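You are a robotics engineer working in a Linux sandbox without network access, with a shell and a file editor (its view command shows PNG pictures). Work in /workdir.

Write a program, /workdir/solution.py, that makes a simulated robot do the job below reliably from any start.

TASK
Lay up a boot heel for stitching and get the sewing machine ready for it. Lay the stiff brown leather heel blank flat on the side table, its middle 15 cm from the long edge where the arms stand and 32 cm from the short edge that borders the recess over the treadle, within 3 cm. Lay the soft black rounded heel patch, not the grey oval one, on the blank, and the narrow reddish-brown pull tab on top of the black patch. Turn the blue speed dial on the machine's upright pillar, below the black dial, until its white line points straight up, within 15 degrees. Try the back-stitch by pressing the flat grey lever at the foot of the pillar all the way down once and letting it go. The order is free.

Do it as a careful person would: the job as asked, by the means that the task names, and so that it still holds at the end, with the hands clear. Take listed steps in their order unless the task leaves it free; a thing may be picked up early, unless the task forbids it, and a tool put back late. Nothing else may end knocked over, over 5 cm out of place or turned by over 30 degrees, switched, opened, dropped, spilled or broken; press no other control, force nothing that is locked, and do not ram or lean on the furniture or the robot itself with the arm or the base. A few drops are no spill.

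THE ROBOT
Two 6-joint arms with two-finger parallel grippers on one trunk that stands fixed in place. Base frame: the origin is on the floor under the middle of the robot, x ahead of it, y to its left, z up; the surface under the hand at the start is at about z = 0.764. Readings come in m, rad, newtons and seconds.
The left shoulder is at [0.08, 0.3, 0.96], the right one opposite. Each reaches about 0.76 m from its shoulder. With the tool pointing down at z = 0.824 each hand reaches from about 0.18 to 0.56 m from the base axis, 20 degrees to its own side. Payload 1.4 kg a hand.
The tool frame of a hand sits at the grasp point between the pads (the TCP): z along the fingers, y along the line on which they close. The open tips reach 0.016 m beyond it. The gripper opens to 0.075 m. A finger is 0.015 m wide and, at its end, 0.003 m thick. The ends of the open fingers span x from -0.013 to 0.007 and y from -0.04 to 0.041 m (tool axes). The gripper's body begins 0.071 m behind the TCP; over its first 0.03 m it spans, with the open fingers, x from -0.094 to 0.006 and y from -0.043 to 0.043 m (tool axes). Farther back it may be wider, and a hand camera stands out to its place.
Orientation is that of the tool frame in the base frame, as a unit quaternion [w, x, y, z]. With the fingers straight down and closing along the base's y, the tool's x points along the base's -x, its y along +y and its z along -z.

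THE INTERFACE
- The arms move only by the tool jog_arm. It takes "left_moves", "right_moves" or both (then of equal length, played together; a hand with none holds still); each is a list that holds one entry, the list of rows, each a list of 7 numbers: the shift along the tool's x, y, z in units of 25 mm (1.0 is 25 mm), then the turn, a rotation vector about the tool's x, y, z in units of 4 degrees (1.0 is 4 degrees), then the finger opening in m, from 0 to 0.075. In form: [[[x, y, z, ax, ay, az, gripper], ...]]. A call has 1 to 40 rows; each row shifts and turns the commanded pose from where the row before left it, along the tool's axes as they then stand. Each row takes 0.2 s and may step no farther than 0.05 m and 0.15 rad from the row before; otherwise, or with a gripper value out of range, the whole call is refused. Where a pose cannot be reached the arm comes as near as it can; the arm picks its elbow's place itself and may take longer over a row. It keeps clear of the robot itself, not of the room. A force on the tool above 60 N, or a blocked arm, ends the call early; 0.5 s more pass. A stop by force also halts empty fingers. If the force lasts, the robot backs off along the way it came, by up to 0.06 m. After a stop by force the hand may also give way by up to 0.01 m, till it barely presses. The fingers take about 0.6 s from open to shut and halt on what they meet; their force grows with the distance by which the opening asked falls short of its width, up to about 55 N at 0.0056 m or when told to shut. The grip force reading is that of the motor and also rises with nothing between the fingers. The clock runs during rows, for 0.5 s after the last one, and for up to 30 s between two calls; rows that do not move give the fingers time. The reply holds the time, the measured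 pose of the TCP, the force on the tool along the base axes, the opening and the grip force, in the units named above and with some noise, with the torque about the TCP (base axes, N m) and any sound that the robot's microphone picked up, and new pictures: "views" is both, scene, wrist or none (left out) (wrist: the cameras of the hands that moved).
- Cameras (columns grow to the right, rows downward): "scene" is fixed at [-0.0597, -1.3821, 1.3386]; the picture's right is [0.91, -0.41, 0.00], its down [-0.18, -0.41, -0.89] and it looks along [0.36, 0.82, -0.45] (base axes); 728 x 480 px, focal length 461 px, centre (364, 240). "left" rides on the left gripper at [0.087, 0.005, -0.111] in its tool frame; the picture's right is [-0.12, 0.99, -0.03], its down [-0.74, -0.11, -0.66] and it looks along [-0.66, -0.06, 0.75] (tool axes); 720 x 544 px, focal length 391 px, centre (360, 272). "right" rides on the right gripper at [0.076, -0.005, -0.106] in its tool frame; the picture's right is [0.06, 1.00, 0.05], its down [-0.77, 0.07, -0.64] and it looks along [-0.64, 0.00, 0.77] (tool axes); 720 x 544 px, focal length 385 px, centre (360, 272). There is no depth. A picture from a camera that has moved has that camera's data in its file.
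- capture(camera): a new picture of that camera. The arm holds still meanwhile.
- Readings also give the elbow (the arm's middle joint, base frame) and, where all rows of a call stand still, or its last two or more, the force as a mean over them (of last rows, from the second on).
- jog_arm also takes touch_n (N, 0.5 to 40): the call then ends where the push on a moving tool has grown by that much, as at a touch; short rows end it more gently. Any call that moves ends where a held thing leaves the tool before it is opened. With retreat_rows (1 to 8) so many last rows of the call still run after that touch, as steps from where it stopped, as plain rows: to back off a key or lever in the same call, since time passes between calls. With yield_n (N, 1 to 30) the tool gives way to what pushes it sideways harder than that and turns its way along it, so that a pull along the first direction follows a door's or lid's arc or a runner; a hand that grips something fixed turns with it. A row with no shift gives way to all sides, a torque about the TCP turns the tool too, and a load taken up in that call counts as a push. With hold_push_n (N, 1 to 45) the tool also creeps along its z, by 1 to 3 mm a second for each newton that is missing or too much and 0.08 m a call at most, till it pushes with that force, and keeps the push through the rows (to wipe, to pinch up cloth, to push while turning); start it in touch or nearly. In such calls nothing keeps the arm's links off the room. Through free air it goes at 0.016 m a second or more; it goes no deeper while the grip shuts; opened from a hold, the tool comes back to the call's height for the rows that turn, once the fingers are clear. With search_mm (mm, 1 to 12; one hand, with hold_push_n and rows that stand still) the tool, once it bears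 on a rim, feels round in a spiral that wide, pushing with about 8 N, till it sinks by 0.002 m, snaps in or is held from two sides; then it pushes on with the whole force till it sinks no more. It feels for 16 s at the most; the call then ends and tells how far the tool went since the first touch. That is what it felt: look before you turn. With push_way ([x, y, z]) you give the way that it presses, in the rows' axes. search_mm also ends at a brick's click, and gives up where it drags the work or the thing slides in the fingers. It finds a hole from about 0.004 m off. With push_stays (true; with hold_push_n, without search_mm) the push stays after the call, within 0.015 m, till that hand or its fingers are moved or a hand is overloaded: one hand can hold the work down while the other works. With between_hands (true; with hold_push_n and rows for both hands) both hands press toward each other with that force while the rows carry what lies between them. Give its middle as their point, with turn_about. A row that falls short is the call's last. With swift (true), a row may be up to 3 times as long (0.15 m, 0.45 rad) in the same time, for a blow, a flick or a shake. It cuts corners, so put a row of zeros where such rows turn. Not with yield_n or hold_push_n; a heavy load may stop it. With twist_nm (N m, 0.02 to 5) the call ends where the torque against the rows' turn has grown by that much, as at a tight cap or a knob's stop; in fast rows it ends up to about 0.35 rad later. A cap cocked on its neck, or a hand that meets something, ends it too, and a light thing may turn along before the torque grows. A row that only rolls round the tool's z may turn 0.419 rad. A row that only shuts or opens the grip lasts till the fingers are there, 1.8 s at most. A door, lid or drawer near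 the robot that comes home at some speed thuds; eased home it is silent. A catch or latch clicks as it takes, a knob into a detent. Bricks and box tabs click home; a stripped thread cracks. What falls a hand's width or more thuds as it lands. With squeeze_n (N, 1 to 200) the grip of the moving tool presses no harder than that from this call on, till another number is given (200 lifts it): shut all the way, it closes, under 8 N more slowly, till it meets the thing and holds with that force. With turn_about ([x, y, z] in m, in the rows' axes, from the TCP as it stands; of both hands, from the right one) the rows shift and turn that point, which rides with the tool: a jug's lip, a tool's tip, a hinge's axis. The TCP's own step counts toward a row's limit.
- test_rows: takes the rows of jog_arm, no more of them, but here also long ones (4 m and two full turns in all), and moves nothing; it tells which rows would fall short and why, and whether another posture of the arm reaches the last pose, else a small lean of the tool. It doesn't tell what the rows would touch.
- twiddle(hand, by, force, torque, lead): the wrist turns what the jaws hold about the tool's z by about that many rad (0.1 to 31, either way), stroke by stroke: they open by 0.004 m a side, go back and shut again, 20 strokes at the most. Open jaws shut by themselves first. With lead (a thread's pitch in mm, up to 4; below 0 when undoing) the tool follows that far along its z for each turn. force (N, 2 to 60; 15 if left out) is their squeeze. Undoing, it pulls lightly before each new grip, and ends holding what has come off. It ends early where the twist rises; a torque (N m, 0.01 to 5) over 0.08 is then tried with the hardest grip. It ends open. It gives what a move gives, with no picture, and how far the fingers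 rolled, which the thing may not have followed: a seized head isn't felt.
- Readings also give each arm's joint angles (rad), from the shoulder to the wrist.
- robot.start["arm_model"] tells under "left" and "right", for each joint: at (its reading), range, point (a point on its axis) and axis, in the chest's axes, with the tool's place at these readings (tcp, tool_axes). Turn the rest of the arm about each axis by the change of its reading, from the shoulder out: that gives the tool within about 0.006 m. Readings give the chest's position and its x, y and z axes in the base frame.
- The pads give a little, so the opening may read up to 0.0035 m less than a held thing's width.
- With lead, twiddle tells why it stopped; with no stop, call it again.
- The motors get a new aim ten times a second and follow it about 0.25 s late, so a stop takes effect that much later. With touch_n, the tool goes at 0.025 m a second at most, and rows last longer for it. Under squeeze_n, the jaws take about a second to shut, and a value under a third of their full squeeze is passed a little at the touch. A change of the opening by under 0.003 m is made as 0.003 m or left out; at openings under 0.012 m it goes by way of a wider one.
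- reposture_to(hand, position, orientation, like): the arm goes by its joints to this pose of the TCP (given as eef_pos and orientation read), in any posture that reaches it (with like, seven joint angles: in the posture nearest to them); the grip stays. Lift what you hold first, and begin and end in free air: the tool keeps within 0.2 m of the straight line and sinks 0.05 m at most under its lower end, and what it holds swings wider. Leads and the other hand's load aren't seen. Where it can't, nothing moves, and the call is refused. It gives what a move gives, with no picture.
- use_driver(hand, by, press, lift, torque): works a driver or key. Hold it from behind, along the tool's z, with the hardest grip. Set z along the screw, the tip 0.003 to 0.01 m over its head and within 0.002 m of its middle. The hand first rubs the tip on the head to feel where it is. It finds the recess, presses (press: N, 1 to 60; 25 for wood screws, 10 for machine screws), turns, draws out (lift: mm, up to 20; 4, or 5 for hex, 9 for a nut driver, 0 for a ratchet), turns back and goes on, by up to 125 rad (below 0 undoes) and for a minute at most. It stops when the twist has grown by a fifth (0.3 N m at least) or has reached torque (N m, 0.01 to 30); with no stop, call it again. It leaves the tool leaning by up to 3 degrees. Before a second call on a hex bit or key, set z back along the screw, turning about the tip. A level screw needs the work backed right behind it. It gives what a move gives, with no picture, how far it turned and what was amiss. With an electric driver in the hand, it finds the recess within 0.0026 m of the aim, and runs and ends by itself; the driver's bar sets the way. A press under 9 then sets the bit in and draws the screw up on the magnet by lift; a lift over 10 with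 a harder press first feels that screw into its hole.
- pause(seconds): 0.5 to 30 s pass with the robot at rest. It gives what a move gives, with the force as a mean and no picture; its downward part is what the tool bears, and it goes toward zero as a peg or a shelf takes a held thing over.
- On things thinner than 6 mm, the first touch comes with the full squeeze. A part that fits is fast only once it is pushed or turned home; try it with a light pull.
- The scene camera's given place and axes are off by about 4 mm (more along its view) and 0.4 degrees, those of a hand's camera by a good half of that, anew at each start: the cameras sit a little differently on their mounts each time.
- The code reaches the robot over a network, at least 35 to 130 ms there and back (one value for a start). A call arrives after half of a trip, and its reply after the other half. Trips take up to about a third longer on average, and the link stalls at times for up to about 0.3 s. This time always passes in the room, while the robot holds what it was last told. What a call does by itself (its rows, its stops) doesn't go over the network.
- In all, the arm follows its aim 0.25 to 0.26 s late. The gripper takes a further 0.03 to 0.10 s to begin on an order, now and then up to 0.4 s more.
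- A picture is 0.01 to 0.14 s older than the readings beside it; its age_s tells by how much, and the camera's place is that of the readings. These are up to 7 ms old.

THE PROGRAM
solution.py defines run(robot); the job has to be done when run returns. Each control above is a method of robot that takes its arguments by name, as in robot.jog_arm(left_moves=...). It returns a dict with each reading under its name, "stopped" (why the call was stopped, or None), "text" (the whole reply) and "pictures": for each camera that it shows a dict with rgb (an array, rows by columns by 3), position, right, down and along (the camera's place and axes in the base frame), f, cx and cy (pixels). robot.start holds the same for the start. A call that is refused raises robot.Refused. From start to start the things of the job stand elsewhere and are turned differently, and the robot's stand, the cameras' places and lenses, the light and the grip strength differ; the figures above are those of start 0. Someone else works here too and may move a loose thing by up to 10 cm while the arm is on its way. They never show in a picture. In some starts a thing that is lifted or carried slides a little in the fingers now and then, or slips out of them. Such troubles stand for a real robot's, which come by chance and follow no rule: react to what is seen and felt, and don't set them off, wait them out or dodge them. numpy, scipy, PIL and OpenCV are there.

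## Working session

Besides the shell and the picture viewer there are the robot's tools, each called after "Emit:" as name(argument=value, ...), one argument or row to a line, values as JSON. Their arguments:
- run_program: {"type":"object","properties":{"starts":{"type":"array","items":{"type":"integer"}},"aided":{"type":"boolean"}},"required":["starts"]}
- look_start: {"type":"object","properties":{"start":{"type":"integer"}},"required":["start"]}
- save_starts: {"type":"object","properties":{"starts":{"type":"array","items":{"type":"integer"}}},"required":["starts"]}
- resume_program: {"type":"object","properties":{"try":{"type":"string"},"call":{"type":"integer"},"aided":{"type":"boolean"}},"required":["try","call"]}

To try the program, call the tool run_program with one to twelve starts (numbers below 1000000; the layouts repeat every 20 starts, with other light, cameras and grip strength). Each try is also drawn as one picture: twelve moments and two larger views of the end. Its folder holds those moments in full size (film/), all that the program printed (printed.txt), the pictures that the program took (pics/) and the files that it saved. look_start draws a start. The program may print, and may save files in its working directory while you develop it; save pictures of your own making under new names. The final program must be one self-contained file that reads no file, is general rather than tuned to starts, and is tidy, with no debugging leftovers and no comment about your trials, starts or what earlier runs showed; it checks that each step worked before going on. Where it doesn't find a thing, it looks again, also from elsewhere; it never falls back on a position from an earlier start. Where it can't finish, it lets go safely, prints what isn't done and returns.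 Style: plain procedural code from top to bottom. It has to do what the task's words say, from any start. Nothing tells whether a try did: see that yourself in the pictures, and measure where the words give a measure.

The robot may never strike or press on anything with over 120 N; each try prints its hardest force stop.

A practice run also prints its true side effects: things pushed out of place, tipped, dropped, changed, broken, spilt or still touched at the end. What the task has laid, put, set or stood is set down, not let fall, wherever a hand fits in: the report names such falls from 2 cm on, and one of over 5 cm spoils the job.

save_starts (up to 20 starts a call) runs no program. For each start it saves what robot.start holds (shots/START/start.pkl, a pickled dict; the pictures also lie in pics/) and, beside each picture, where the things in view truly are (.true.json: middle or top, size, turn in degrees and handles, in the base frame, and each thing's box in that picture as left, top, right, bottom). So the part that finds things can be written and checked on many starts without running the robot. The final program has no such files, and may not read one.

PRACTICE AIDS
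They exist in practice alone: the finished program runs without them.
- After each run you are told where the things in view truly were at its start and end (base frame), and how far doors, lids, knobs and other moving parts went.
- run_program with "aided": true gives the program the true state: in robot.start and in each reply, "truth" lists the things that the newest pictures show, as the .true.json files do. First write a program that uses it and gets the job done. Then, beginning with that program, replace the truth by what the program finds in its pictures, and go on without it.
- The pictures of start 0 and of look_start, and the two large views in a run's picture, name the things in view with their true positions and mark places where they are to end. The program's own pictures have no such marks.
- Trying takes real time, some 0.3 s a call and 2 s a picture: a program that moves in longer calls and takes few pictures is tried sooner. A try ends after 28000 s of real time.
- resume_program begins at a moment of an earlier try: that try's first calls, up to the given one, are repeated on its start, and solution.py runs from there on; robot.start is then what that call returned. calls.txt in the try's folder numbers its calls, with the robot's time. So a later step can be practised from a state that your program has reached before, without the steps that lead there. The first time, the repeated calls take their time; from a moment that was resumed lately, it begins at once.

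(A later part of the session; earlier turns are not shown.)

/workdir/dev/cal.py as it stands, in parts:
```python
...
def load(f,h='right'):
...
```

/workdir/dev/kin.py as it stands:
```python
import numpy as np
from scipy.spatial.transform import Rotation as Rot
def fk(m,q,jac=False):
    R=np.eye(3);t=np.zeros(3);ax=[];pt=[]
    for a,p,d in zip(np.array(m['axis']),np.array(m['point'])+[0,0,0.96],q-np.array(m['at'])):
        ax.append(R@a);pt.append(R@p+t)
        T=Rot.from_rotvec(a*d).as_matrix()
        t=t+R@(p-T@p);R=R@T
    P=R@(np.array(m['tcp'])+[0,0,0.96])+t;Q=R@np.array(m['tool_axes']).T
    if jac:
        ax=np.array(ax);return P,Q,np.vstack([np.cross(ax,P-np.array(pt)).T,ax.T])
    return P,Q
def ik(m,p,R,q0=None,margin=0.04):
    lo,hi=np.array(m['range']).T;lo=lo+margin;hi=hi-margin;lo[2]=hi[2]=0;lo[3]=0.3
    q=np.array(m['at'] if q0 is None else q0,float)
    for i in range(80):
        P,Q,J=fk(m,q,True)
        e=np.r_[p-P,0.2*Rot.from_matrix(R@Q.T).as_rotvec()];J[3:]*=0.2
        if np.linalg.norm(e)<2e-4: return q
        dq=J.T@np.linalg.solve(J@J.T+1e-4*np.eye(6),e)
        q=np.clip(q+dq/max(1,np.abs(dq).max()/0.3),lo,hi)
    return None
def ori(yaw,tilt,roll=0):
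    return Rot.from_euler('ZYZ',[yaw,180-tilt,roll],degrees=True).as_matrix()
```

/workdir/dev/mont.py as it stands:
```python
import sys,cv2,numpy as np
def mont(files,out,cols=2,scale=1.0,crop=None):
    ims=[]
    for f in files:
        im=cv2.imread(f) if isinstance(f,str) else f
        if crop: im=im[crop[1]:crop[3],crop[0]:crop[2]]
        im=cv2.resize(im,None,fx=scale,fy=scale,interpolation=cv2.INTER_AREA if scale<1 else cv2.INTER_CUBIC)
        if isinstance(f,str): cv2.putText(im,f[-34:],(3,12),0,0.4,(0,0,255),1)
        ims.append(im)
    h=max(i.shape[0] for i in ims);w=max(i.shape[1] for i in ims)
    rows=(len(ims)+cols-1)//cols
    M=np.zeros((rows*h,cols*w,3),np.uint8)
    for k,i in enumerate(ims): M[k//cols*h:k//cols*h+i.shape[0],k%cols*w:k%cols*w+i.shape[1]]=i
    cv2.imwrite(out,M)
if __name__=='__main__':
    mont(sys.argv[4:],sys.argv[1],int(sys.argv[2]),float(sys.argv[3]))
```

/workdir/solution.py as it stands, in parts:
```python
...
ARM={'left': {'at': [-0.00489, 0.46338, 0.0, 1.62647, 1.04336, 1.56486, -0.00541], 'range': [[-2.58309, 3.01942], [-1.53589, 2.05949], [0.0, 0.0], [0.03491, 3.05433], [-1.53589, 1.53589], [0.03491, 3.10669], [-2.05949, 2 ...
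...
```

Emit:
run_program(
  starts=[2],
  aided=true,
)

```text
start 2: the program ran to its end; ended at 69 s after 42 calls; force stops 0; side effects: reverse lever was not taken as far as it goes; picture: runs/006_start2/film.png
truly, at the start (base frame, m): speed dial middle [0.609, 0.238, 0.944], turned to 55.0 degrees (shut -60.0, open 60.0); reverse lever middle [0.569, 0.291, 0.845], turned to -0.0 degrees (shut 0.0, open 14.0); flat heel counter blank middle [0.366, -0.071, 0.77], turned 6.0 degrees; front of the side table top [0.379, -0.505, 0.768], turned -84.0 degrees; black heel patch middle [0.526, 0.053, 0.769], its own corners [[0.48, 0.078, 0.769], [0.486, 0.019, 0.769], [0.571, 0.036, 0.769], [0.567, 0.079, 0.769]], 100% lying open; brown pull tab middle [0.558, -0.155, 0.769], its own corners [[0.494, -0.148, 0.769], [0.497, -0.175, 0.769], [0.622, -0.161, 0.769], [0.619, -0.135, 0.769]], 100% lying open; grey toe patch middle [0.342, -0.389, 0.769], its own corners [[0.293, -0.364, 0.769], [0.306, -0.43, 0.769], [0.388, -0.403, 0.769], [0.379, -0.359, 0.769]], 100% lying open; stitch length dial middle [0.605, 0.268, 1.028], turned to 0.0 degrees (shut -60.0, open 60.0); boot buckle middle [0.715, -0.32, 0.831], turned -48.0 degrees; grey bobbin middle [0.63, 0.076, 0.777], turned -70.0 degrees; red bobbin dish middle [0.65, 0.083, 0.775], turned -70.0 degrees; knee lifter middle [0.546, 0.35, 0.568], turned to -0.0 degrees (shut 0.0, open 14.0); empty bobbin middle [0.669, 0.09, 0.777], turned -70.0 degrees; hook cover middle [0.615, 0.593, 0.934], turned to -0.0 degrees (shut 0.0, open 120.0); blue pre-tension knob middle [0.559, 0.517, 1.136], turned to 0.0 degrees (shut -90.0, open 90.0); winder spindle middle [0.69, -0.075, 0.83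], turned to 0.0 degrees (shut 0.0, open 360.0)
truly, at the end (base frame, m): speed dial middle [0.609, 0.238, 0.944], turned to 55.0 degrees (shut -60.0, open 60.0); reverse lever middle [0.569, 0.291, 0.845], turned to -0.0 degrees (shut 0.0, open 14.0); flat heel counter blank middle [0.348, -0.086, 0.77], turned 7.0 degrees; front of the side table top [0.379, -0.505, 0.768], turned -84.0 degrees; black heel patch middle [0.534, 0.041, 0.769], its own corners [[0.485, 0.06, 0.769], [0.499, 0.002, 0.769], [0.581, 0.03, 0.769], [0.571, 0.072, 0.769]], 100% lying open; brown pull tab middle [0.359, -0.105, 0.773], its own corners [[0.296, -0.099, 0.773], [0.299, -0.126, 0.773], [0.423, -0.11, 0.773], [0.42, -0.084, 0.773]], 100% lying open; stitch length dial middle [0.605, 0.268, 1.028], turned to 0.0 degrees (shut -60.0, open 60.0); grey toe patch middle [0.342, -0.389, 0.769], its own corners [[0.293, -0.364, 0.769], [0.306, -0.43, 0.769], [0.388, -0.403, 0.769], [0.379, -0.359, 0.769]], 100% lying open; black bobbin middle [0.617, 0.111, 0.777], turned -70.0 degrees; power switch middle [0.593, 0.223, 1.131], turned to 12.0 degrees (shut -12.0, open 12.0); empty bobbin middle [0.656, 0.126, 0.777], turned -70.0 degrees; grey bobbin middle [0.63, 0.076, 0.777], turned -70.0 degrees; red bobbin dish middle [0.65, 0.083, 0.775], turned -70.0 degrees; knee lifter middle [0.546, 0.35, 0.568], turned to -0.0 degrees (shut 0.0, open 14.0); empty bobbin middle [0.669, 0.09, 0.777], turned -70.0 degrees; green winder key middle [0.672, -0.017, 0.828], slid to -0.0 (shut 0.0, open 0.002)
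truly, parts that move: speed dial turns from -60 (shut) to 60 (open) degrees: 55 at the start, 55 to 55 on the way, 55 at the end; reverse lever turns from 0 (shut) to 14 (open) degrees: -0 at the start, -0 to -0 on the way, -0 at the end; stitch length dial turns from -60 (shut) to 60 (open) degrees: 0 at the start, 0 to 0 on the way, 0 at the end; knee lifter turns from 0 (shut) to 14 (open) degrees: -0 at the start, -0 to -0 on the way, -0 at the end; hook cover turns from 0 (shut) to 120 (open) degrees: -0 at the start, -0 to -0 on the way, -0 at the end; blue pre-tension knob turns from -90 (shut) to 90 (open) degrees: 0 at the start, 0 to 0 on the way, 0 at the end; winder spindle turns from 0 (shut) to 360 (open) degrees: 0 at the start, 0 to 0 on the way, 0 at the end; handwheel turns from 0 (shut) to 360 (open) degrees: 0 at the start, 0 to 0 on the way, 0 at the end
```

```bash
cd /workdir; cat > dev/o.sh <<'E'
#!/bin/bash
sed -E "s/ T=\[[^]]*\]//; s/ t=[0-9.]+//; s/'corners': .*'top_z'/top/; s/, 'box'.*//; s/'name': //; s/[][',]//g; s/ +/ /g; s/([ =-])0\./\1./g" "$@"
E
chmod +x dev/o.sh; dev/o.sh runs/006_start2/out.txt; python3 dev/mont.py /tmp/m.png 5 0.42 $(ls runs/006_start2/pics/*_right.png | tail -n +3| head -20)
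```

```text
#1 hover p= .3683 -.0717 .8404 dp= 2.3 -.7 2.4 dr=-.3 -.4 -.2 F=-7.3 -5.1 -.3 gap=.0749 gf=.0 
#2 low p= .3702 -.0708 .8032 dp=4.2 .2 5.2 dr=-.5 -.6 . F=-1.5 -.9 2.5 gap=.0749 gf=.0 
#3 down p= .3689 -.0709 .7898 dp=2.9 .1 3.8 dr=-.4 -.6 -.1 F=.31 .43 1.98 gap=.0749 gf=.1 
#4 down p= .3692 -.0706 .7862 dp=3.2 .4 6.2 dr=-.5 -.6 -.1 F=1.44 .15 3.93 gap=.0749 gf=.0 
#5 down p= .369 -.0703 .786 dp= 3. .7 10. dr=-.5 -.6 -.1 F=1.02 .06 5.0 gap=.0749 gf=.1 
#6 down p= .3689 -.0701 .7858 dp= 2.9 .9 13.8 dr=-.5 -.6 -.2 F=2.67 .81 6.79 gap=.0749 gf=.0 
#7 down p= .369 -.0698 .7854 dp= 3. 1.2 17.4 dr=-.5 -.6 -.2 F=-.08 -1.06 7.93 gap=.0749 gf=.0 
#8 down p= .3688 -.0694 .7852 dp= 2.8 1.6 22.2 dr=-.5 -.6 -.2 F=.81 -.97 10.02 gap=.0749 gf=.1 
#9 down p= .3689 -.0698 .7848 dp= 2.9 1.2 26.8 dr=-.9 -.5 -.2 F=2.1 -.55 11.95 gap=.0749 gf=.0 
#10 ease p= .3685 -.0698 .7858 dp=2.5 1.2 9.8 dr=-.8 -.5 -.1 F=.3 -2.9 4.3 gap=.0749 gf=.1 
#11 grip p= .3687 -.0677 .7858 dp=2.7 3.3 9.8 dr=-1.1 -.6 . F=-.34 -1.25 3.58 gap=.0644 gf=15.9 
#12 lift p= .3609 -.0726 .8211 dp=-5.1 -1.6 -6.9 dr= . 1.3 -.1 F=-2.5 -1.5 -2.4 gap=.0644 gf=16.2 
#13 carry p= .3586 -.1079 .8255 dp=-3.3 1.8 -2.5 dr=-.2 .9 .2 F=5.3 3.2 -1.3 gap=.0644 gf=16.2 
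#14 set p= .3637 -.1065 .7849 dp=1.8 3.2 8.9 dr=-.7 -.5 .2 F=-2.9 -1.7 5.4 gap=.0644 gf=16.3 
#15 open p= .3636 -.1064 .7858 dp=1.7 3.3 9.8 dr=-.7 -.4 . F=-1.09 -.53 .27 gap=.0749 gf=.0 
#16 up p= .3574 -.1116 .8427 dp=-4.5 -1.9 -5.3 dr=.1 1.1 . F=-2.3 -.1 -1.9 gap=.0749 gf=.1 
{flat heel counter blank centre: .36 -.109 .77 size: .115 .065 .004 yaw: 6.0 tilt: 0 foot_top_z: .768 .772}
#17 hover p=.5259 .0479 .8341 dp=-.1 -5.1 6.1 dr=.6 .1 .6 F=-9.5 -6.6 -.3 gap=.04 gf=.0 
#18 down p=.5276 .0524 .7953 dp= 1.6 -.6 9.3 dr= .4 -.5 .4 F=-3.62 -2.92 1.9 gap=.04 gf=.1 
#19 down p=.532 .056 .7913 dp= 6. 3. 15.3 dr= .3 -1.9 .5 F=3.26 2.28 4.12 gap=.04 gf=.0 
#20 down p=.5342 .0582 .791 dp= 8.2 5.2 23. dr= .2 -2.7 .4 F=2.1 1.39 5.07 gap=.04 gf=.0 
#21 down p=.5357 .0596 .7906 dp= 9.7 6.6 27.6 dr= .2 -3.2 .4 F=-.75 -.64 4.94 gap=.04 gf=.0 
#22 p=.5357 .0596 .7906 dp= 9.7 6.6 27.6 dr= .2 -3.2 .4 F=-.47 .0 4.94 gap=.04 gf=.1 
{black heel patch centre: .534 .06 .769 top: .769 own_corners: .488 .085 .769 .493 .026 .769 .579 .042 .769 .575 .085 .769 lies_open: 1.0}
#23 grip p=.5349 .0626 .7901 dp= 8.9 9.6 27.1 dr=-.2 -3.5 .2 F=-2.25 -1.59 4.76 gap=.0 gf=46.0 
{black heel patch centre: .544 .049 .769 top: .769 own_corners: .498 .074 .769 .504 .015 .769 .59 .032 .769 .585 .075 .769 lies_open: 1.0}
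#24 lift p=.5219 .0521 .8255 dp= -4.1 -.9 -12.5 dr=-.2 1.2 .2 F=1.2 .9 -1.8 gap=.0 gf=45.6 
{black heel patch centre: .534 .041 .769 top: .769 own_corners: .485 .06 .769 .499 .002 .769 .581 .03 .769 .571 .072 .769 lies_open: 1.0}
#25 carry p= .3628 -.1098 .836 dp= .9 -.1 -2. dr=.3 .6 .2 F=2.5 3.7 -1.6 gap=.0 gf=45.5 
{black heel patch centre: .534 .041 .769 top: .769 own_corners: .485 .06 .769 .499 .002 .769 .581 .03 .769 .571 .072 .769 lies_open: 1.0}
#26 set p= .3722 -.1034 .7904 dp=10.3 6.3 10.4 dr= .5 -2.1 -.1 F=.0 -.7 5.5 gap=.0 gf=46.2 
{black heel patch centre: .534 .041 .769 top: .769 own_corners: .485 .06 .769 .499 .002 .769 .581 .03 .769 .571 .072 .769 lies_open: 1.0}
#27 open p= .3731 -.103 .7912 dp=11.2 6.7 11.2 dr= .5 -2.7 -.3 F=.15 -.01 4.6 gap=.04 gf=.0 
{black heel patch centre: .534 .041 .769 top: .769 own_corners: .485 .06 .769 .499 .002 .769 .581 .03 .769 .571 .072 .769 lies_open: 1.0}
#28 up p= .3621 -.1112 .8427 dp= .2 -1.5 -5.3 dr= .3 .8 -.2 F=.7 .8 -3.1 gap=.04 gf=.0 
#29 look p= .3134 -.111 .8678 dp= 1.5 -1.3 -.2 dr= .2 -.2 -.3 F=-4.7 -2.9 -.5 gap=.0749 gf=.0 
{black heel patch centre: .534 .041 .769 top: .769 own_corners: .485 .06 .769 .499 .002 .769 .581 .03 .769 .571 .072 .769 lies_open: 1.0}
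#30 hover p= .5563 -.1543 .8317 dp=-1.7 .7 3.7 dr=-. . .4 F=-11.6 -3.0 .2 gap=.045 gf=.1 
#31 down p= .5615 -.1535 .7932 dp=3.5 1.5 7.2 dr=-.2 -.9 -. F=.46 .49 1.78 gap=.045 gf=.0 
#32 down p= .5615 -.1535 .7868 dp= 3.5 1.5 10.8 dr=-.2 -.8 -. F=-3.44 -.43 3.58 gap=.045 gf=.0 
#33 down p= .5616 -.1534 .7863 dp= 3.6 1.6 18.3 dr=-.4 -.8 . F=3.01 1.14 6.97 gap=.045 gf=.0 
#34 down p= .5612 -.1533 .7858 dp= 3.2 1.7 22.8 dr=-.4 -.9 . F=.36 .04 8.73 gap=.045 gf=.0 
#35 p= .5612 -.1533 .7858 dp= 3.2 1.7 22.8 dr=-.4 -.9 . F=-.89 -.4 8.24 gap=.045 gf=.0 
{brown pull tab centre: .558 -.155 .769 top: .769 own_corners: .494 -.148 .769 .497 -.175 .769 .622 -.161 .769 .619 -.135 .769 lies_open: 1.0}
#36 grip p= .5622 -.1484 .7858 dp= 4.2 6.6 22.8 dr=-1.2 -1.2 -.1 F=-1.51 .31 6.84 gap=.009 gf=60.3 
{brown pull tab centre: .558 -.149 .773 top: .78 own_corners: .497 -.143 .771 .499 -.169 .77 .619 -.155 .769 .617 -.129 .769 lies_open: .9}
#37 lift p= .5532 -.1536 .8269 dp= -4.8 1.4 -11.1 dr=-.1 1.4 -.3 F=.1 .6 -2.2 gap=.009 gf=60.0 
{brown pull tab centre: .549 -.155 .808 top: .818 own_corners: .492 -.147 .794 .493 -.174 .795 .608 -.163 .803 .606 -.136 .803 lies_open: .84}
#38 carry p= .3609 -.1084 .8359 dp=-1. 1.3 -2.1 dr= . .9 -.3 F=4.5 2.0 -.3 gap=.009 gf=60.0 
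{brown pull tab centre: .359 -.113 .818 top: .828 own_corners: .301 -.105 .802 .303 -.132 .803 .418 -.12 .814 .416 -.094 .813 lies_open: .92}
#39 set p= .3675 -.1043 .7902 dp= 5.6 5.4 10.2 dr=-1.1 -1.2 .1 F=1.4 .4 6.1 gap=.009 gf=60.0 
{brown pull tab centre: .365 -.108 .776 top: .784 own_corners: .303 -.1 .774 .306 -.127 .774 .425 -.115 .771 .423 -.089 .771 lies_open: .87}
#40 open p= .3676 -.1045 .7911 dp= 5.7 5.2 11.1 dr=-1.1 -1.1 .1 F=-.03 .14 .81 gap=.045 gf=.1 
{brown pull tab centre: .364 -.101 .773 top: .774 own_corners: .301 -.094 .773 .304 -.121 .773 .428 -.107 .773 .425 -.081 .773 lies_open: 1.0}
#41 up p= .3603 -.1102 .8418 dp=-1.6 -.5 -6.2 dr= . 1. -.2 F=1.0 -.1 -3.2 gap=.045 gf=.1 
#42 look p= .3128 -.1118 .8678 dp= .9 -2.1 -.2 dr= .1 -.3 -.1 F=.1 .4 .5 gap=.0749 gf=.1 
{brown pull tab centre: .359 -.105 .773 top: .774 own_corners: .296 -.099 .773 .299 -.126 .773 .423 -.11 .773 .42 -.084 .773 lies_open: 1.0}
```

View /tmp/m.png

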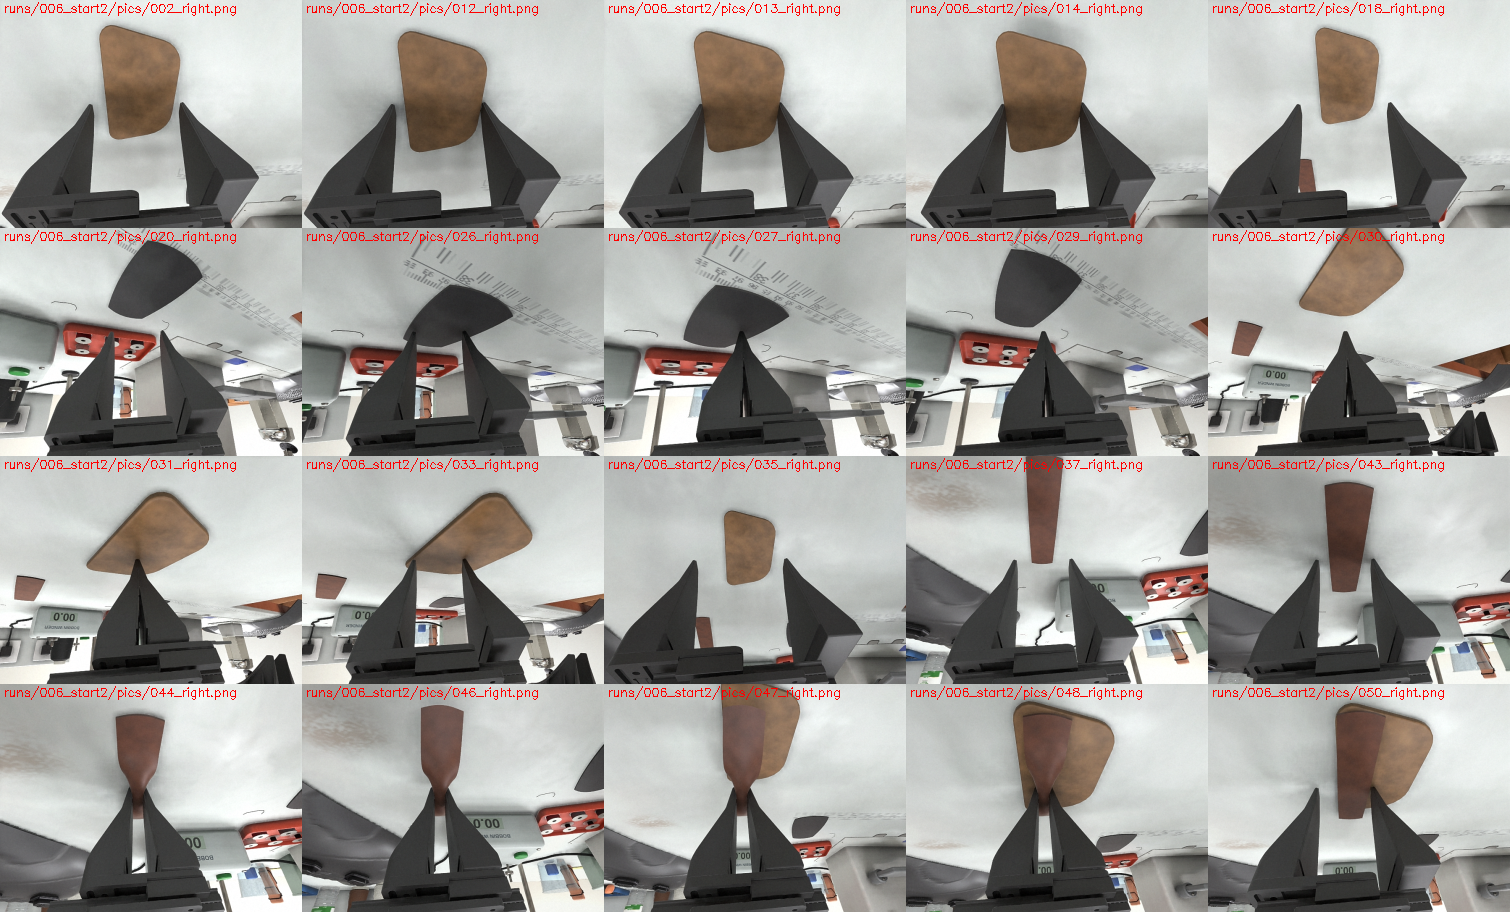

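```bash
cd /workdir
cat > /tmp/c.py <<'E'
import sys,pickle,re;sys.path.insert(0,'dev')
from kin import *
np.set_printoptions(precision=2,suppress=True,linewidth=200)
for run in ['005_start2','005_start5','005_start19']:
    L=pickle.load(open(f'runs/{run}/log.pkl','rb'));m=L[0][1]['arm_model']['right']
    D=[];Sg=[]
    for l in open(f'runs/{run}/out.txt'):
        if 'view' not in l: continue
        i=int(l[1:].split()[0]);g=lambda k:np.array(re.search(k+r'=\[([^\]]*)\]',l).group(1).split(),float)
        q=np.array(L[i][1]['right_joint angles']);q0=np.array(L[i-1][1]['right_joint angles'])
        P,Q,J=fk(m,q,True);J=np.delete(J,2,1)
        dq=np.linalg.solve(J,np.r_[g('dp')/1000,Q@np.radians(g('dr'))])
        D.append(np.degrees(dq));Sg.append(np.degrees(np.delete(q-q0,2)))
    D=np.array(D);Sg=np.array(Sg)
    print(run)
    for j in range(6): print(j,'+',np.sort(D[Sg[:,j]>0,j]),'-',np.sort(D[Sg[:,j]<0,j]))
E
python3 /tmp/c.py
```

```text
005_start2
0 + [-0.35 -0.26 -0.18 -0.03  0.    0.09  0.12  0.18  0.24] - [0.07 0.2  0.21 0.24 0.26 0.3  0.3  0.3  0.35]
1 + [-1.61 -0.84 -0.81 -0.56 -0.36 -0.34 -0.1  -0.08  0.16  1.28] - [-0.59  0.48  0.81  0.85  0.9   0.95  1.    1.33]
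2 + [-1.23 -0.94 -0.88 -0.8  -0.57 -0.31 -0.22  0.36  0.51] - [-1.06  0.05  0.05  0.18  0.31  0.34  0.59  0.68  2.54]
3 + [-1.35 -0.42 -0.31 -0.28  0.07  0.33  0.33] - [-0.49 -0.19 -0.15 -0.03  0.14  0.17  0.3   0.62  0.69  0.77  1.02]
4 + [-0.49 -0.47 -0.44 -0.35 -0.35  0.05  0.2   0.2 ] - [-0.46  0.06  0.21  0.24  0.29  0.43  0.47  0.47  0.48  0.61]
5 + [-0.84 -0.63 -0.59 -0.49 -0.42 -0.42 -0.31 -0.29 -0.28 -0.22 -0.2 ] - [0.05 0.11 0.11 0.26 0.39 0.42 0.65]
005_start5
0 + [-0.31 -0.27 -0.24 -0.23 -0.23 -0.22 -0.17 -0.17 -0.15 -0.06  0.37] - [0.06 0.08 0.17 0.19 0.23 0.24 0.25]
1 + [-1.14 -0.96 -0.86 -0.77 -0.68 -0.52  0.36  0.77  1.35] - [-0.52  0.58  0.66  0.72  0.77  0.84  0.86  0.9   0.96]
2 + [-0.54 -0.54 -0.52 -0.45 -0.37 -0.36 -0.34  0.05] - [-1.26 -0.26 -0.17  0.16  0.35  0.63  0.64  0.75  0.92  1.32]
3 + [-0.72 -0.67 -0.45 -0.22  0.01  0.02  0.03  0.14  0.21  0.84] - [-0.24  0.01  0.06  0.11  0.32  0.38  0.42  0.48]
4 + [-0.44 -0.42 -0.41 -0.4  -0.35 -0.31 -0.13  0.05  0.16] - [-0.06  0.02  0.03  0.07  0.12  0.26  0.34  0.36  0.41]
5 + [-0.51 -0.45 -0.4  -0.39 -0.37 -0.34 -0.29 -0.21 -0.2  -0.12] - [0.11 0.14 0.15 0.27 0.3  0.36 0.38 0.63]
005_start19
0 + [-0.3  -0.22 -0.17 -0.05  0.01  0.11  0.15  0.23] - [-0.05  0.02  0.09  0.13  0.16  0.25  0.26  0.37  0.49  0.58]
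1 + [-1.07 -0.61 -0.49 -0.46 -0.18  0.43] - [-0.59 -0.46 -0.43  0.47  0.58  0.58  0.76  0.8   0.81  0.87  1.07  1.11]
2 + [-0.64 -0.6  -0.52 -0.49 -0.35 -0.23 -0.16 -0.15 -0.01] - [-0.46 -0.06  0.09  0.11  0.17  0.17  0.31  0.31  0.8 ]
3 + [-0.3  -0.19 -0.14 -0.05  0.06  0.11  0.16  0.17  0.21  0.26] - [0.02 0.18 0.22 0.32 0.32 0.34 0.36 0.41]
4 + [-0.6  -0.45 -0.38 -0.34 -0.31 -0.12 -0.1   0.16  0.26] - [0.08 0.1  0.2  0.31 0.32 0.37 0.38 0.39 0.42]
5 + [-0.67 -0.65 -0.62 -0.52 -0.52 -0.42 -0.28 -0.24 -0.23 -0.13] - [0.19 0.2  0.29 0.29 0.3  0.34 0.49 0.81]
```

```bash
cd /workdir; cat > /tmp/c.py <<'E'
import sys,pickle,re;sys.path.insert(0,'dev')
from kin import *
np.set_printoptions(precision=2,suppress=True,linewidth=200)
for run in ['005_start2','005_start5','005_start19','006_start2']:
    L=pickle.load(open(f'runs/{run}/log.pkl','rb'));m=L[0][1]['arm_model']['right']
    D=[];Tq=[]
    for l in open(f'runs/{run}/out.txt'):
        if l[0]!='#' or (run[2]=='5' and l.startswith('#9 ')): continue
        i=int(l[1:].split()[0]);g=lambda k:np.array(re.search(k+r'=\[([^\]]*)\]',l).group(1).split(),float)
        r=L[i][1];q=np.array(r['right_joint angles'])
        P,Q,J=fk(m,q,True);J=np.delete(J,2,1)
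        qc=ik(m,P-g('dp')/1000,Q@Rot.from_rotvec(-np.radians(g('dr'))).as_matrix(),q,0)
        D.append(np.delete(q-qc,2));Tq.append(J.T@np.r_[r.get('right_mean force',r['right_force']),r['right_wrist_torque']])
    D=np.array(D);Tq=np.array(Tq)
    K=(D*Tq).sum(0)/(D*D).sum(0)
    print(run,K,'resid deg',np.degrees((Tq/K-D).std(0)),'max tq',np.percentile(abs(Tq),75,axis=0))
E
python3 /tmp/c.py
```

```text
005_start2 [ 48.1  -33.09  63.86 -42.25   4.25  11.64] resid deg [0.5  0.95 1.31 1.7  1.54 0.86] max tq [0.53 0.98 2.31 1.63 0.16 0.2 ]
005_start5 [  44.39  -29.85  134.14 -121.05   -1.04    2.41] resid deg [0.47 1.4  0.63 0.65 6.29 4.81] max tq [0.48 1.05 2.34 1.75 0.13 0.23]
005_start19 [ 19.19 -14.42 146.   -78.8    4.05  11.58] resid deg [1.4  2.24 0.46 0.73 1.67 0.71] max tq [0.49 0.78 1.95 1.44 0.15 0.19]
006_start2 [36.32 75.7  92.18  0.67  5.55  7.47] resid deg [ 0.4   0.76  0.71 76.4   1.06  0.51] max tq [0.26 2.72 1.99 0.91 0.14 0.06]
```

```bash
cd /workdir; mkdir -p src; cat > src/00_head.py <<'E'
"""Lay up a boot heel (blank, patch, pull tab), set the speed dial and try the back-stitch lever.

Lengths are in m and angles in rad unless a name says otherwise.
"""
import cv2
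import numpy as np
from scipy import ndimage
from scipy.optimize import least_squares
from scipy.spatial.transform import Rotation

E
cat > src/05_dbg.py <<'E'
import pickle, time
np.set_printoptions(precision=4, suppress=True, linewidth=200)
LOG = []
OUT = []
TRUE = {}
def say(*a):
    OUT.append(' '.join(str(x) for x in a)); open('out.txt', 'a').write(OUT[-1] + '\n')
def note(arm, r, tag=''):
    for t in r.get('truth') or []: TRUE[t['name']] = t
    r2 = dict(r); r2['pictures'] = {c: dict(p, rgb=cv2.imencode('.png', p['rgb'])[1]) for c, p in r.get('pictures', {}).items()}
    LOG.append((tag, arm and arm['name'], r2, arm and arm['offset'].copy()))
    pickle.dump(LOG[-1], open('log.pkl', 'ab'))
    extra = [l for l in r['text'].split('\n') if not l.startswith(('time', 'left_', 'right_', 'chest', 'pictures')) and 'joints allow' not in l]
    if extra or r.get('stopped'): say('   !!', len(LOG) - 1, r.get('stopped'), *extra)
def truth(name):
    return next(t for n, t in TRUE.items() if name in n)
def tell(name):
    try: t = truth(name)
    except StopIteration: return
    say('   true', name, *[f'{k}={t[k]}' for k in ('centre', 'yaw', 'tilt', 'now', 'top_z', 'lies_open') if k in t])
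def show(tag, arm, p=None, R=None):
    P, Q = tool(arm); r = arm['reply']; h = arm['name']
    say(f"#{len(LOG) - 1} {tag} p={P}", '' if p is None else f"dp={((P - p) * 1000).round(1)}", '' if R is None else f"dr={np.degrees(rotvec(R.T @ Q)).round(1)}",
        f"F={np.round(r.get(h + '_mean force', r[h + '_force']), 1)} gap={r[h + '_finger_gap']} gf={r[h + '_grip_force']}")
E
python3 - <<'E'
import pickle
st=pickle.load(open('/workdir/shots/0/start.pkl','rb'))
open('/workdir/src/05_dbg.py','a').write('ARM='+repr(st['arm_model'])+'\n')
E
cat > src/10_arm.py <<'E'
JOINTS = [0, 1, 3, 4, 5, 6]                                  # the third of the seven readings is a dummy
STIFFNESS = np.array([80.0, 80.0, 80.0, 10.0, 10.0, 10.0])   # N m / rad
FRICTION_LAG = np.radians([0.22, 0.75, 0.45, 0.3, 0.35, 0.4])
WIDE = 0.075                                                 # full finger opening
UP = np.array([0.0, 0.0, 1.0])


class Trouble(Exception):
    """A step that could not be carried out."""


# ---------------------------------------------------------------- kinematics

def turn(vector):
    return cv2.Rodrigues(np.asarray(vector, float))[0]


def rotvec(matrix):
    return Rotation.from_matrix(matrix).as_rotvec()


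def aim(yaw, lean):
    """Tool axes with the fingers down, facing along yaw, the tips swung forward by lean."""
    return turn(UP * yaw) @ turn([0.0, np.pi - lean, 0.0])


def make_arm(robot, name):
    start = robot.start
    start.setdefault('arm_model', ARM)  #DBG
    model = start["arm_model"][name]
    chest = np.array(start["chest position"])
    low, high = np.array(model["range"])[JOINTS].T
    low[2] = 0.55  # keeps the elbow from stretching straight
    joints = np.array(start[name + "_joint angles"])[JOINTS]
    return {"robot": robot, "name": name, "low": low + 0.05, "high": high - 0.05,
            "at": np.array(model["at"])[JOINTS], "axis": np.array(model["axis"])[JOINTS],
            "point": np.array(model["point"])[JOINTS] + chest, "tcp": np.array(model["tcp"]) + chest,
            "axes": Rotation.from_matrix(np.array(model["tool_axes"]).T).as_matrix(),
            "offset": np.zeros(6), "joints": joints, "command": joints, "opening": WIDE, "reply": start}


def chain(arm, angles):
    """Tool place, tool axes and Jacobian at these joint angles."""
    axes, shift, lines, points = np.eye(3), np.zeros(3), [], []
    for axis, point, angle in zip(arm["axis"], arm["point"], angles - arm["at"]):
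        lines.append(axes @ axis)
        points.append(axes @ point + shift)
        step = turn(axis * angle)
        shift = shift + axes @ (point - step @ point)
        axes = axes @ step
    place = axes @ arm["tcp"] + shift
    return place, axes @ arm["axes"], np.hstack([np.cross(lines, place - points), lines]).T


def tool(arm):
    """Where the tool is, with the joints' zero errors taken out."""
    return chain(arm, arm["joints"] + arm["offset"])[:2]


def solve(arm, place, axes, seed=None):
    """Joint readings that put the tool at a pose, or None if it is out of reach."""
    joints = arm["at"] if seed is None else seed
    weight = np.array([1, 1, 1, 0.2, 0.2, 0.2])
    for _ in range(40):
        now, now_axes, jacobian = chain(arm, joints + arm["offset"])
        error = weight * np.r_[place - now, rotvec(axes @ now_axes.T)]
        if np.linalg.norm(error) < 3e-5:
            return joints
        jacobian = jacobian * weight[:, None]
        step = jacobian.T @ np.linalg.solve(jacobian @ jacobian.T + 3e-5 * np.eye(6), error)
        moved = np.clip(joints + step / max(1.0, abs(step).max() / 0.4), arm["low"], arm["high"])
        if abs(moved - joints).max() < 1e-5:
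            break
        joints = moved
    return None


# ---------------------------------------------------------------- moving

def take_reply(arm, reply):
    arm["reply"] = reply
    arm["joints"] = np.array(reply[arm["name"] + "_joint angles"])[JOINTS]
    note(arm, reply)  #DBG


def send(arm, commands, rest=0, **options):
    """Play joint commands as jog rows. Returns False if the call was cut short."""
    rows, reached = [], []
    for command in commands:
        before = reached[-1] if reached else arm["command"]
        (p0, r0, _), (p1, r1, _) = chain(arm, before), chain(arm, command)
        parts = int(max(np.linalg.norm(p1 - p0) / 0.04, np.linalg.norm(rotvec(r0.T @ r1)) / 0.13)) + 1
        for part in np.linspace(before, command, parts + 1)[1:]:
            p1, r1, _ = chain(arm, part)
            row = np.r_[r0.T @ (p1 - p0) / 0.025, np.degrees(rotvec(r0.T @ r1)) / 4, arm["opening"]]
            rows.append(row.tolist())
            reached.append(part)
            p0, r0 = p1, r1
    reached += [reached[-1] if reached else arm["command"]] * rest
    rows += [[0.0] * 6 + [float(arm["opening"])]] * rest
    for first in range(0, len(rows), 40):
        moves = {arm["name"] + "_moves": [rows[first:first + 40]]}
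        reply = arm["robot"].jog_arm(**moves, **options)
        take_reply(arm, reply)
        if reply["stopped"] or "out of reach" in reply["text"]:
            arm["command"] = arm["joints"]
            return False
        arm["command"] = reached[first:first + 40][-1]
    return True


def follow(arm, path, **options):
    """Run along joint readings, each joint's command leading by its friction lag."""
    commands, before, lead = [], arm["joints"], np.zeros(6)
    for joints in path:
        lead = np.clip(lead + (joints - before) / 0.001, -1, 1)
        commands.append(joints + lead * FRICTION_LAG)
        before = joints
    return send(arm, commands, **options)


def straight(arm, place, axes, step):
    """Joint readings along the straight way to a pose, or None where that leaves the reach."""
    now, now_axes = tool(arm)
    swing = rotvec(now_axes.T @ axes)
    count = int(max(np.linalg.norm(place - now) / step, np.linalg.norm(swing) / min(0.12, 12 * step))) + 1
    path = [arm["joints"]]
    for share in np.linspace(0, 1, count + 1)[1:]:
        path.append(solve(arm, now + share * (place - now), now_axes @ turn(share * swing), path[-1]))
        if path[-1] is None:
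            return None
    return path[1:]


def move(arm, place, axes, step=0.03, within=None):
    """Go to a pose, straight if that can be done, else by the joints; trim to `within` if given."""
    goal = solve(arm, place, axes)
    if goal is None:
        raise Trouble(f"the {arm['name']} hand cannot reach {np.round(place, 2)}")
    path = straight(arm, place, axes, step)
    if path is None:
        path = np.linspace(arm["joints"], goal, int(abs(goal - arm["joints"]).max() / (3 * step)) + 2)[1:]
    if not follow(arm, path):
        return False
    for _ in range(3 if within else 0):
        now, now_axes = tool(arm)
        show('  trim', arm, place, axes)  #DBG
        if np.linalg.norm(now - place) < within and np.linalg.norm(rotvec(now_axes.T @ axes)) < 8 * within:
            break
        error, lead = goal - arm["joints"], arm["command"] - arm["joints"]
        lead = np.where(error * lead > 0, lead, 0.8 * FRICTION_LAG * np.clip(error / 0.002, -1, 1))
        if not send(arm, [goal + lead]):
            return False
    return True


def bear(arm, joints, force, **options):
    """Command the pose of these joint readings plus the give that makes the tool push with force."""
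    jacobian = chain(arm, joints + arm["offset"])[2]
    return send(arm, [joints + jacobian[:3].T @ force / STIFFNESS], **options)


def fingers(arm, opening, squeeze=200):
    """Set the finger opening and return the gap that results."""
    arm["opening"] = opening
    send(arm, [], rest=3, squeeze_n=squeeze)
    return gap(arm)


def gap(arm):
    return arm["reply"][arm["name"] + "_finger_gap"]


E
cat > dev/e4.py <<'E'
def snap(arm,name=None):
    r=arm['robot'].capture(camera=arm['name']);note(arm,r,'snap')
    if name: tell(name)
    return r
def run(robot):
    note(None,robot.start,'start')
    A=make_arm(robot,'right');L=make_arm(robot,'left')
    A['offset']=np.radians([ 0.07,0.02,0.49,-0.1,0.49,-1.2])
    B=truth('blank');b=np.array(B['centre']);k=np.array(truth('black heel')['centre']);t=np.array(truth('pull tab')['centre'])
    z=B['foot_top_z'][0];yaw=np.radians(B['yaw']);o=np.array(truth('reverse')['pivot'])
    def at(p,dz): return np.array([p[0],p[1],z+dz])
    def mv(tag,arm,p,R,**kw): move(arm,p,R,**kw);show(tag,arm,p,R)
    say(robot.test_rows(right_moves=[[[1,0,0,0,0,0,0.075]]])['text'])
    for name,c,g in(('black heel',k,0.075),('pull tab',t,0.045)):
        R=next(aim(yaw+np.radians(dy),np.radians(l)) for l in range(0,40,5) for dy in (0,5,10,15) if solve(A,at(c,0.07),aim(yaw+np.radians(dy),np.radians(l))) is not None)
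        say(np.degrees(Rotation.from_matrix(R).as_euler('ZYZ')))
        mv('hover',A,at(c,0.06),R);fingers(A,g)
        mv('low',A,at(c,0.035),R,step=0.008,within=0.0015);r=snap(A)
        mv('down',A,at(c,0.022),R,step=0.004)
        mv('down',A,at(c,0.013),R,step=0.003)
        p=np.r_[c[:2],tool(A)[0][2]];q=solve(A,p,R)
        bear(A,q,-6*UP,rest=2);show('bear',A,p,R);snap(A,name)
        fingers(A,0,20);show('grip',A,p,R);snap(A,name)
        bear(A,q,0*UP)
        mv('lift',A,at(c,0.07),R,step=0.008);snap(A,name)
        mv('carry',A,at(b,0.07),R,step=0.02);snap(A,name)
        mv('set',A,at(b,0.04),R,step=0.008);snap(A,name)
        mv('set',A,at(b,0.027),R,step=0.004,within=0.0015);snap(A,name)
        fingers(A,g/2);snap(A,name)
        fingers(A,g);show('open',A);snap(A,name)
        mv('up',A,at(b,0.08),R,step=0.008)
        mv('look',A,at(b,0.10)-[0.05,0,0],aim(yaw,0));snap(A,name);tell('blank')
    say(r.keys(),r['text'])
    p,R=np.array([0.33,-0.4,0.92]),aim(0,0);q=Rotation.from_matrix(R).as_quat()
    r=robot.reposture_to(hand='right',position=p.tolist(),orientation=[q[3],*q[:3]]);take_reply(A,r);say(r['right_eef_pos'],r['time'])
    T=turn(UP*yaw);d=np.array(truth('speed dial')['centre']);hd=np.array(truth('reverse')['handles'][0])
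    mv('v',L,d+T@[-0.16,0.05,0.0],aim(yaw,0.5));snap(L)
    mv('v',L,d+T@[-0.12,0.0,0.0],aim(yaw,0.9));snap(L)
    mv('v',L,d+T@[-0.05,0.0,0.0],aim(yaw,1.57),within=0.0015);snap(L)
    mv('v',L,d+T@[-0.12,0.0,0.0],aim(yaw,0.9))
    mv('v',L,hd+T@[-0.08,-0.03,0.10],aim(yaw,0.3));snap(L)
    R=aim(yaw,0.7)
    mv('v',L,hd+T@[-0.05,0.0,0.07],R);snap(L)
    fingers(L,0.0,20)
    mv('v',L,hd+T@[-0.012,0.0,0.035],R,within=0.0015);snap(L)
    note(L,robot.capture(camera='scene'))
E
cat src/00_head.py src/05_dbg.py src/10_arm.py dev/e4.py > solution.py
```

```text
(no output)
```

Emit:
run_program(
  starts=[2],
  aided=true,
)

```text
start 2: the program ran to its end; ended at 90 s after 81 calls; force stops 0; side effects: reverse lever was not taken as far as it goes; picture: runs/007_start2/film.png
truly, at the start (base frame, m): speed dial middle [0.609, 0.238, 0.944], turned to 55.0 degrees (shut -60.0, open 60.0); reverse lever middle [0.569, 0.291, 0.845], turned to -0.0 degrees (shut 0.0, open 14.0); flat heel counter blank middle [0.366, -0.071, 0.77], turned 6.0 degrees; front of the side table top [0.379, -0.505, 0.768], turned -84.0 degrees; black heel patch middle [0.526, 0.053, 0.769], its own corners [[0.48, 0.078, 0.769], [0.486, 0.019, 0.769], [0.571, 0.036, 0.769], [0.567, 0.079, 0.769]], 100% lying open; brown pull tab middle [0.558, -0.155, 0.769], its own corners [[0.494, -0.148, 0.769], [0.497, -0.175, 0.769], [0.622, -0.161, 0.769], [0.619, -0.135, 0.769]], 100% lying open; grey toe patch middle [0.342, -0.389, 0.769], its own corners [[0.293, -0.364, 0.769], [0.306, -0.43, 0.769], [0.388, -0.403, 0.769], [0.379, -0.359, 0.769]], 100% lying open; stitch length dial middle [0.605, 0.268, 1.028], turned to 0.0 degrees (shut -60.0, open 60.0);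 boot buckle middle [0.715, -0.32, 0.831], turned -48.0 degrees; grey bobbin middle [0.63, 0.076, 0.777], turned -70.0 degrees; red bobbin dish middle [0.65, 0.083, 0.775], turned -70.0 degrees; knee lifter middle [0.546, 0.35, 0.568], turned to -0.0 degrees (shut 0.0, open 14.0); empty bobbin middle [0.669, 0.09, 0.777], turned -70.0 degrees; hook cover middle [0.615, 0.593, 0.934], turned to -0.0 degrees (shut 0.0, open 120.0); blue pre-tension knob middle [0.559, 0.517, 1.136], turned to 0.0 degrees (shut -90.0, open 90.0); winder spindle middle [0.69, -0.075, 0.83], turned to 0.0 degrees (shut 0.0, open 360.0)
truly, at the end (base frame, m): speed dial middle [0.609, 0.238, 0.944], turned to 55.0 degrees (shut -60.0, open 60.0); reverse lever middle [0.569, 0.291, 0.845], turned to -0.0 degrees (shut 0.0, open 14.0); flat heel counter blank middle [0.366, -0.071, 0.77], turned 6.0 degrees; front of the side table top [0.379, -0.505, 0.768], turned -84.0 degrees; black heel patch middle [0.37, -0.07, 0.774], its own corners [[0.324, -0.045, 0.773], [0.33, -0.104, 0.773], [0.416, -0.087, 0.773], [0.411, -0.044, 0.773]], 100% lying open; brown pull tab middle [0.369, -0.071, 0.775], its own corners [[0.305, -0.065, 0.775], [0.309, -0.092, 0.775], [0.433, -0.077, 0.775], [0.43, -0.051, 0.775]], 100% lying open; grey toe patch middle [0.342, -0.389, 0.769], its own corners [[0.293, -0.364, 0.769], [0.306, -0.43, 0.769], [0.388, -0.403, 0.769], [0.379, -0.359, 0.769]], 100% lying open; stitch length dial middle [0.605, 0.268, 1.028], turned to 0.0 degrees (shut -60.0, open 60.0); mint spares box middle [0.816, 0.276, 0.809], turned -67.0 degrees; blue pre-tension knob middle [0.559, 0.517, 1.136], turned to 0.0 degrees (shut -90.0, open 90.0); red bobbin dish middle [0.65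, 0.083, 0.775], turned -70.0 degrees; notebook cover middle [0.847, 0.438, 0.773], turned to -0.0 degrees (shut 0.0, open 178.0); pink tally notebook middle [0.847, 0.438, 0.771], turned -69.0 degrees; red bobbin middle [0.643, 0.04, 0.777], turned -70.0 degrees; white bobbin middle [0.683, 0.055, 0.777], turned -70.0 degrees; handwheel middle [0.674, 0.171, 1.144], turned to 0.0 degrees (shut 0.0, open 360.0)
truly, parts that move: speed dial turns from -60 (shut) to 60 (open) degrees: 55 at the start, 55 to 55 on the way, 55 at the end; reverse lever turns from 0 (shut) to 14 (open) degrees: -0 at the start, -0 to -0 on the way, -0 at the end; stitch length dial turns from -60 (shut) to 60 (open) degrees: 0 at the start, 0 to 0 on the way, 0 at the end; knee lifter turns from 0 (shut) to 14 (open) degrees: -0 at the start, -0 to -0 on the way, -0 at the end; hook cover turns from 0 (shut) to 120 (open) degrees: -0 at the start, -0 to -0 on the way, -0 at the end; blue pre-tension knob turns from -90 (shut) to 90 (open) degrees: 0 at the start, 0 to 0 on the way, 0 at the end; winder spindle turns from 0 (shut) to 360 (open) degrees: 0 at the start, 0 to 0 on the way, 0 at the end; green winder key slides from 0 (shut) to 2 (open) mm: -0 at the start, -0 to -0 on the way, -0 at the end
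```

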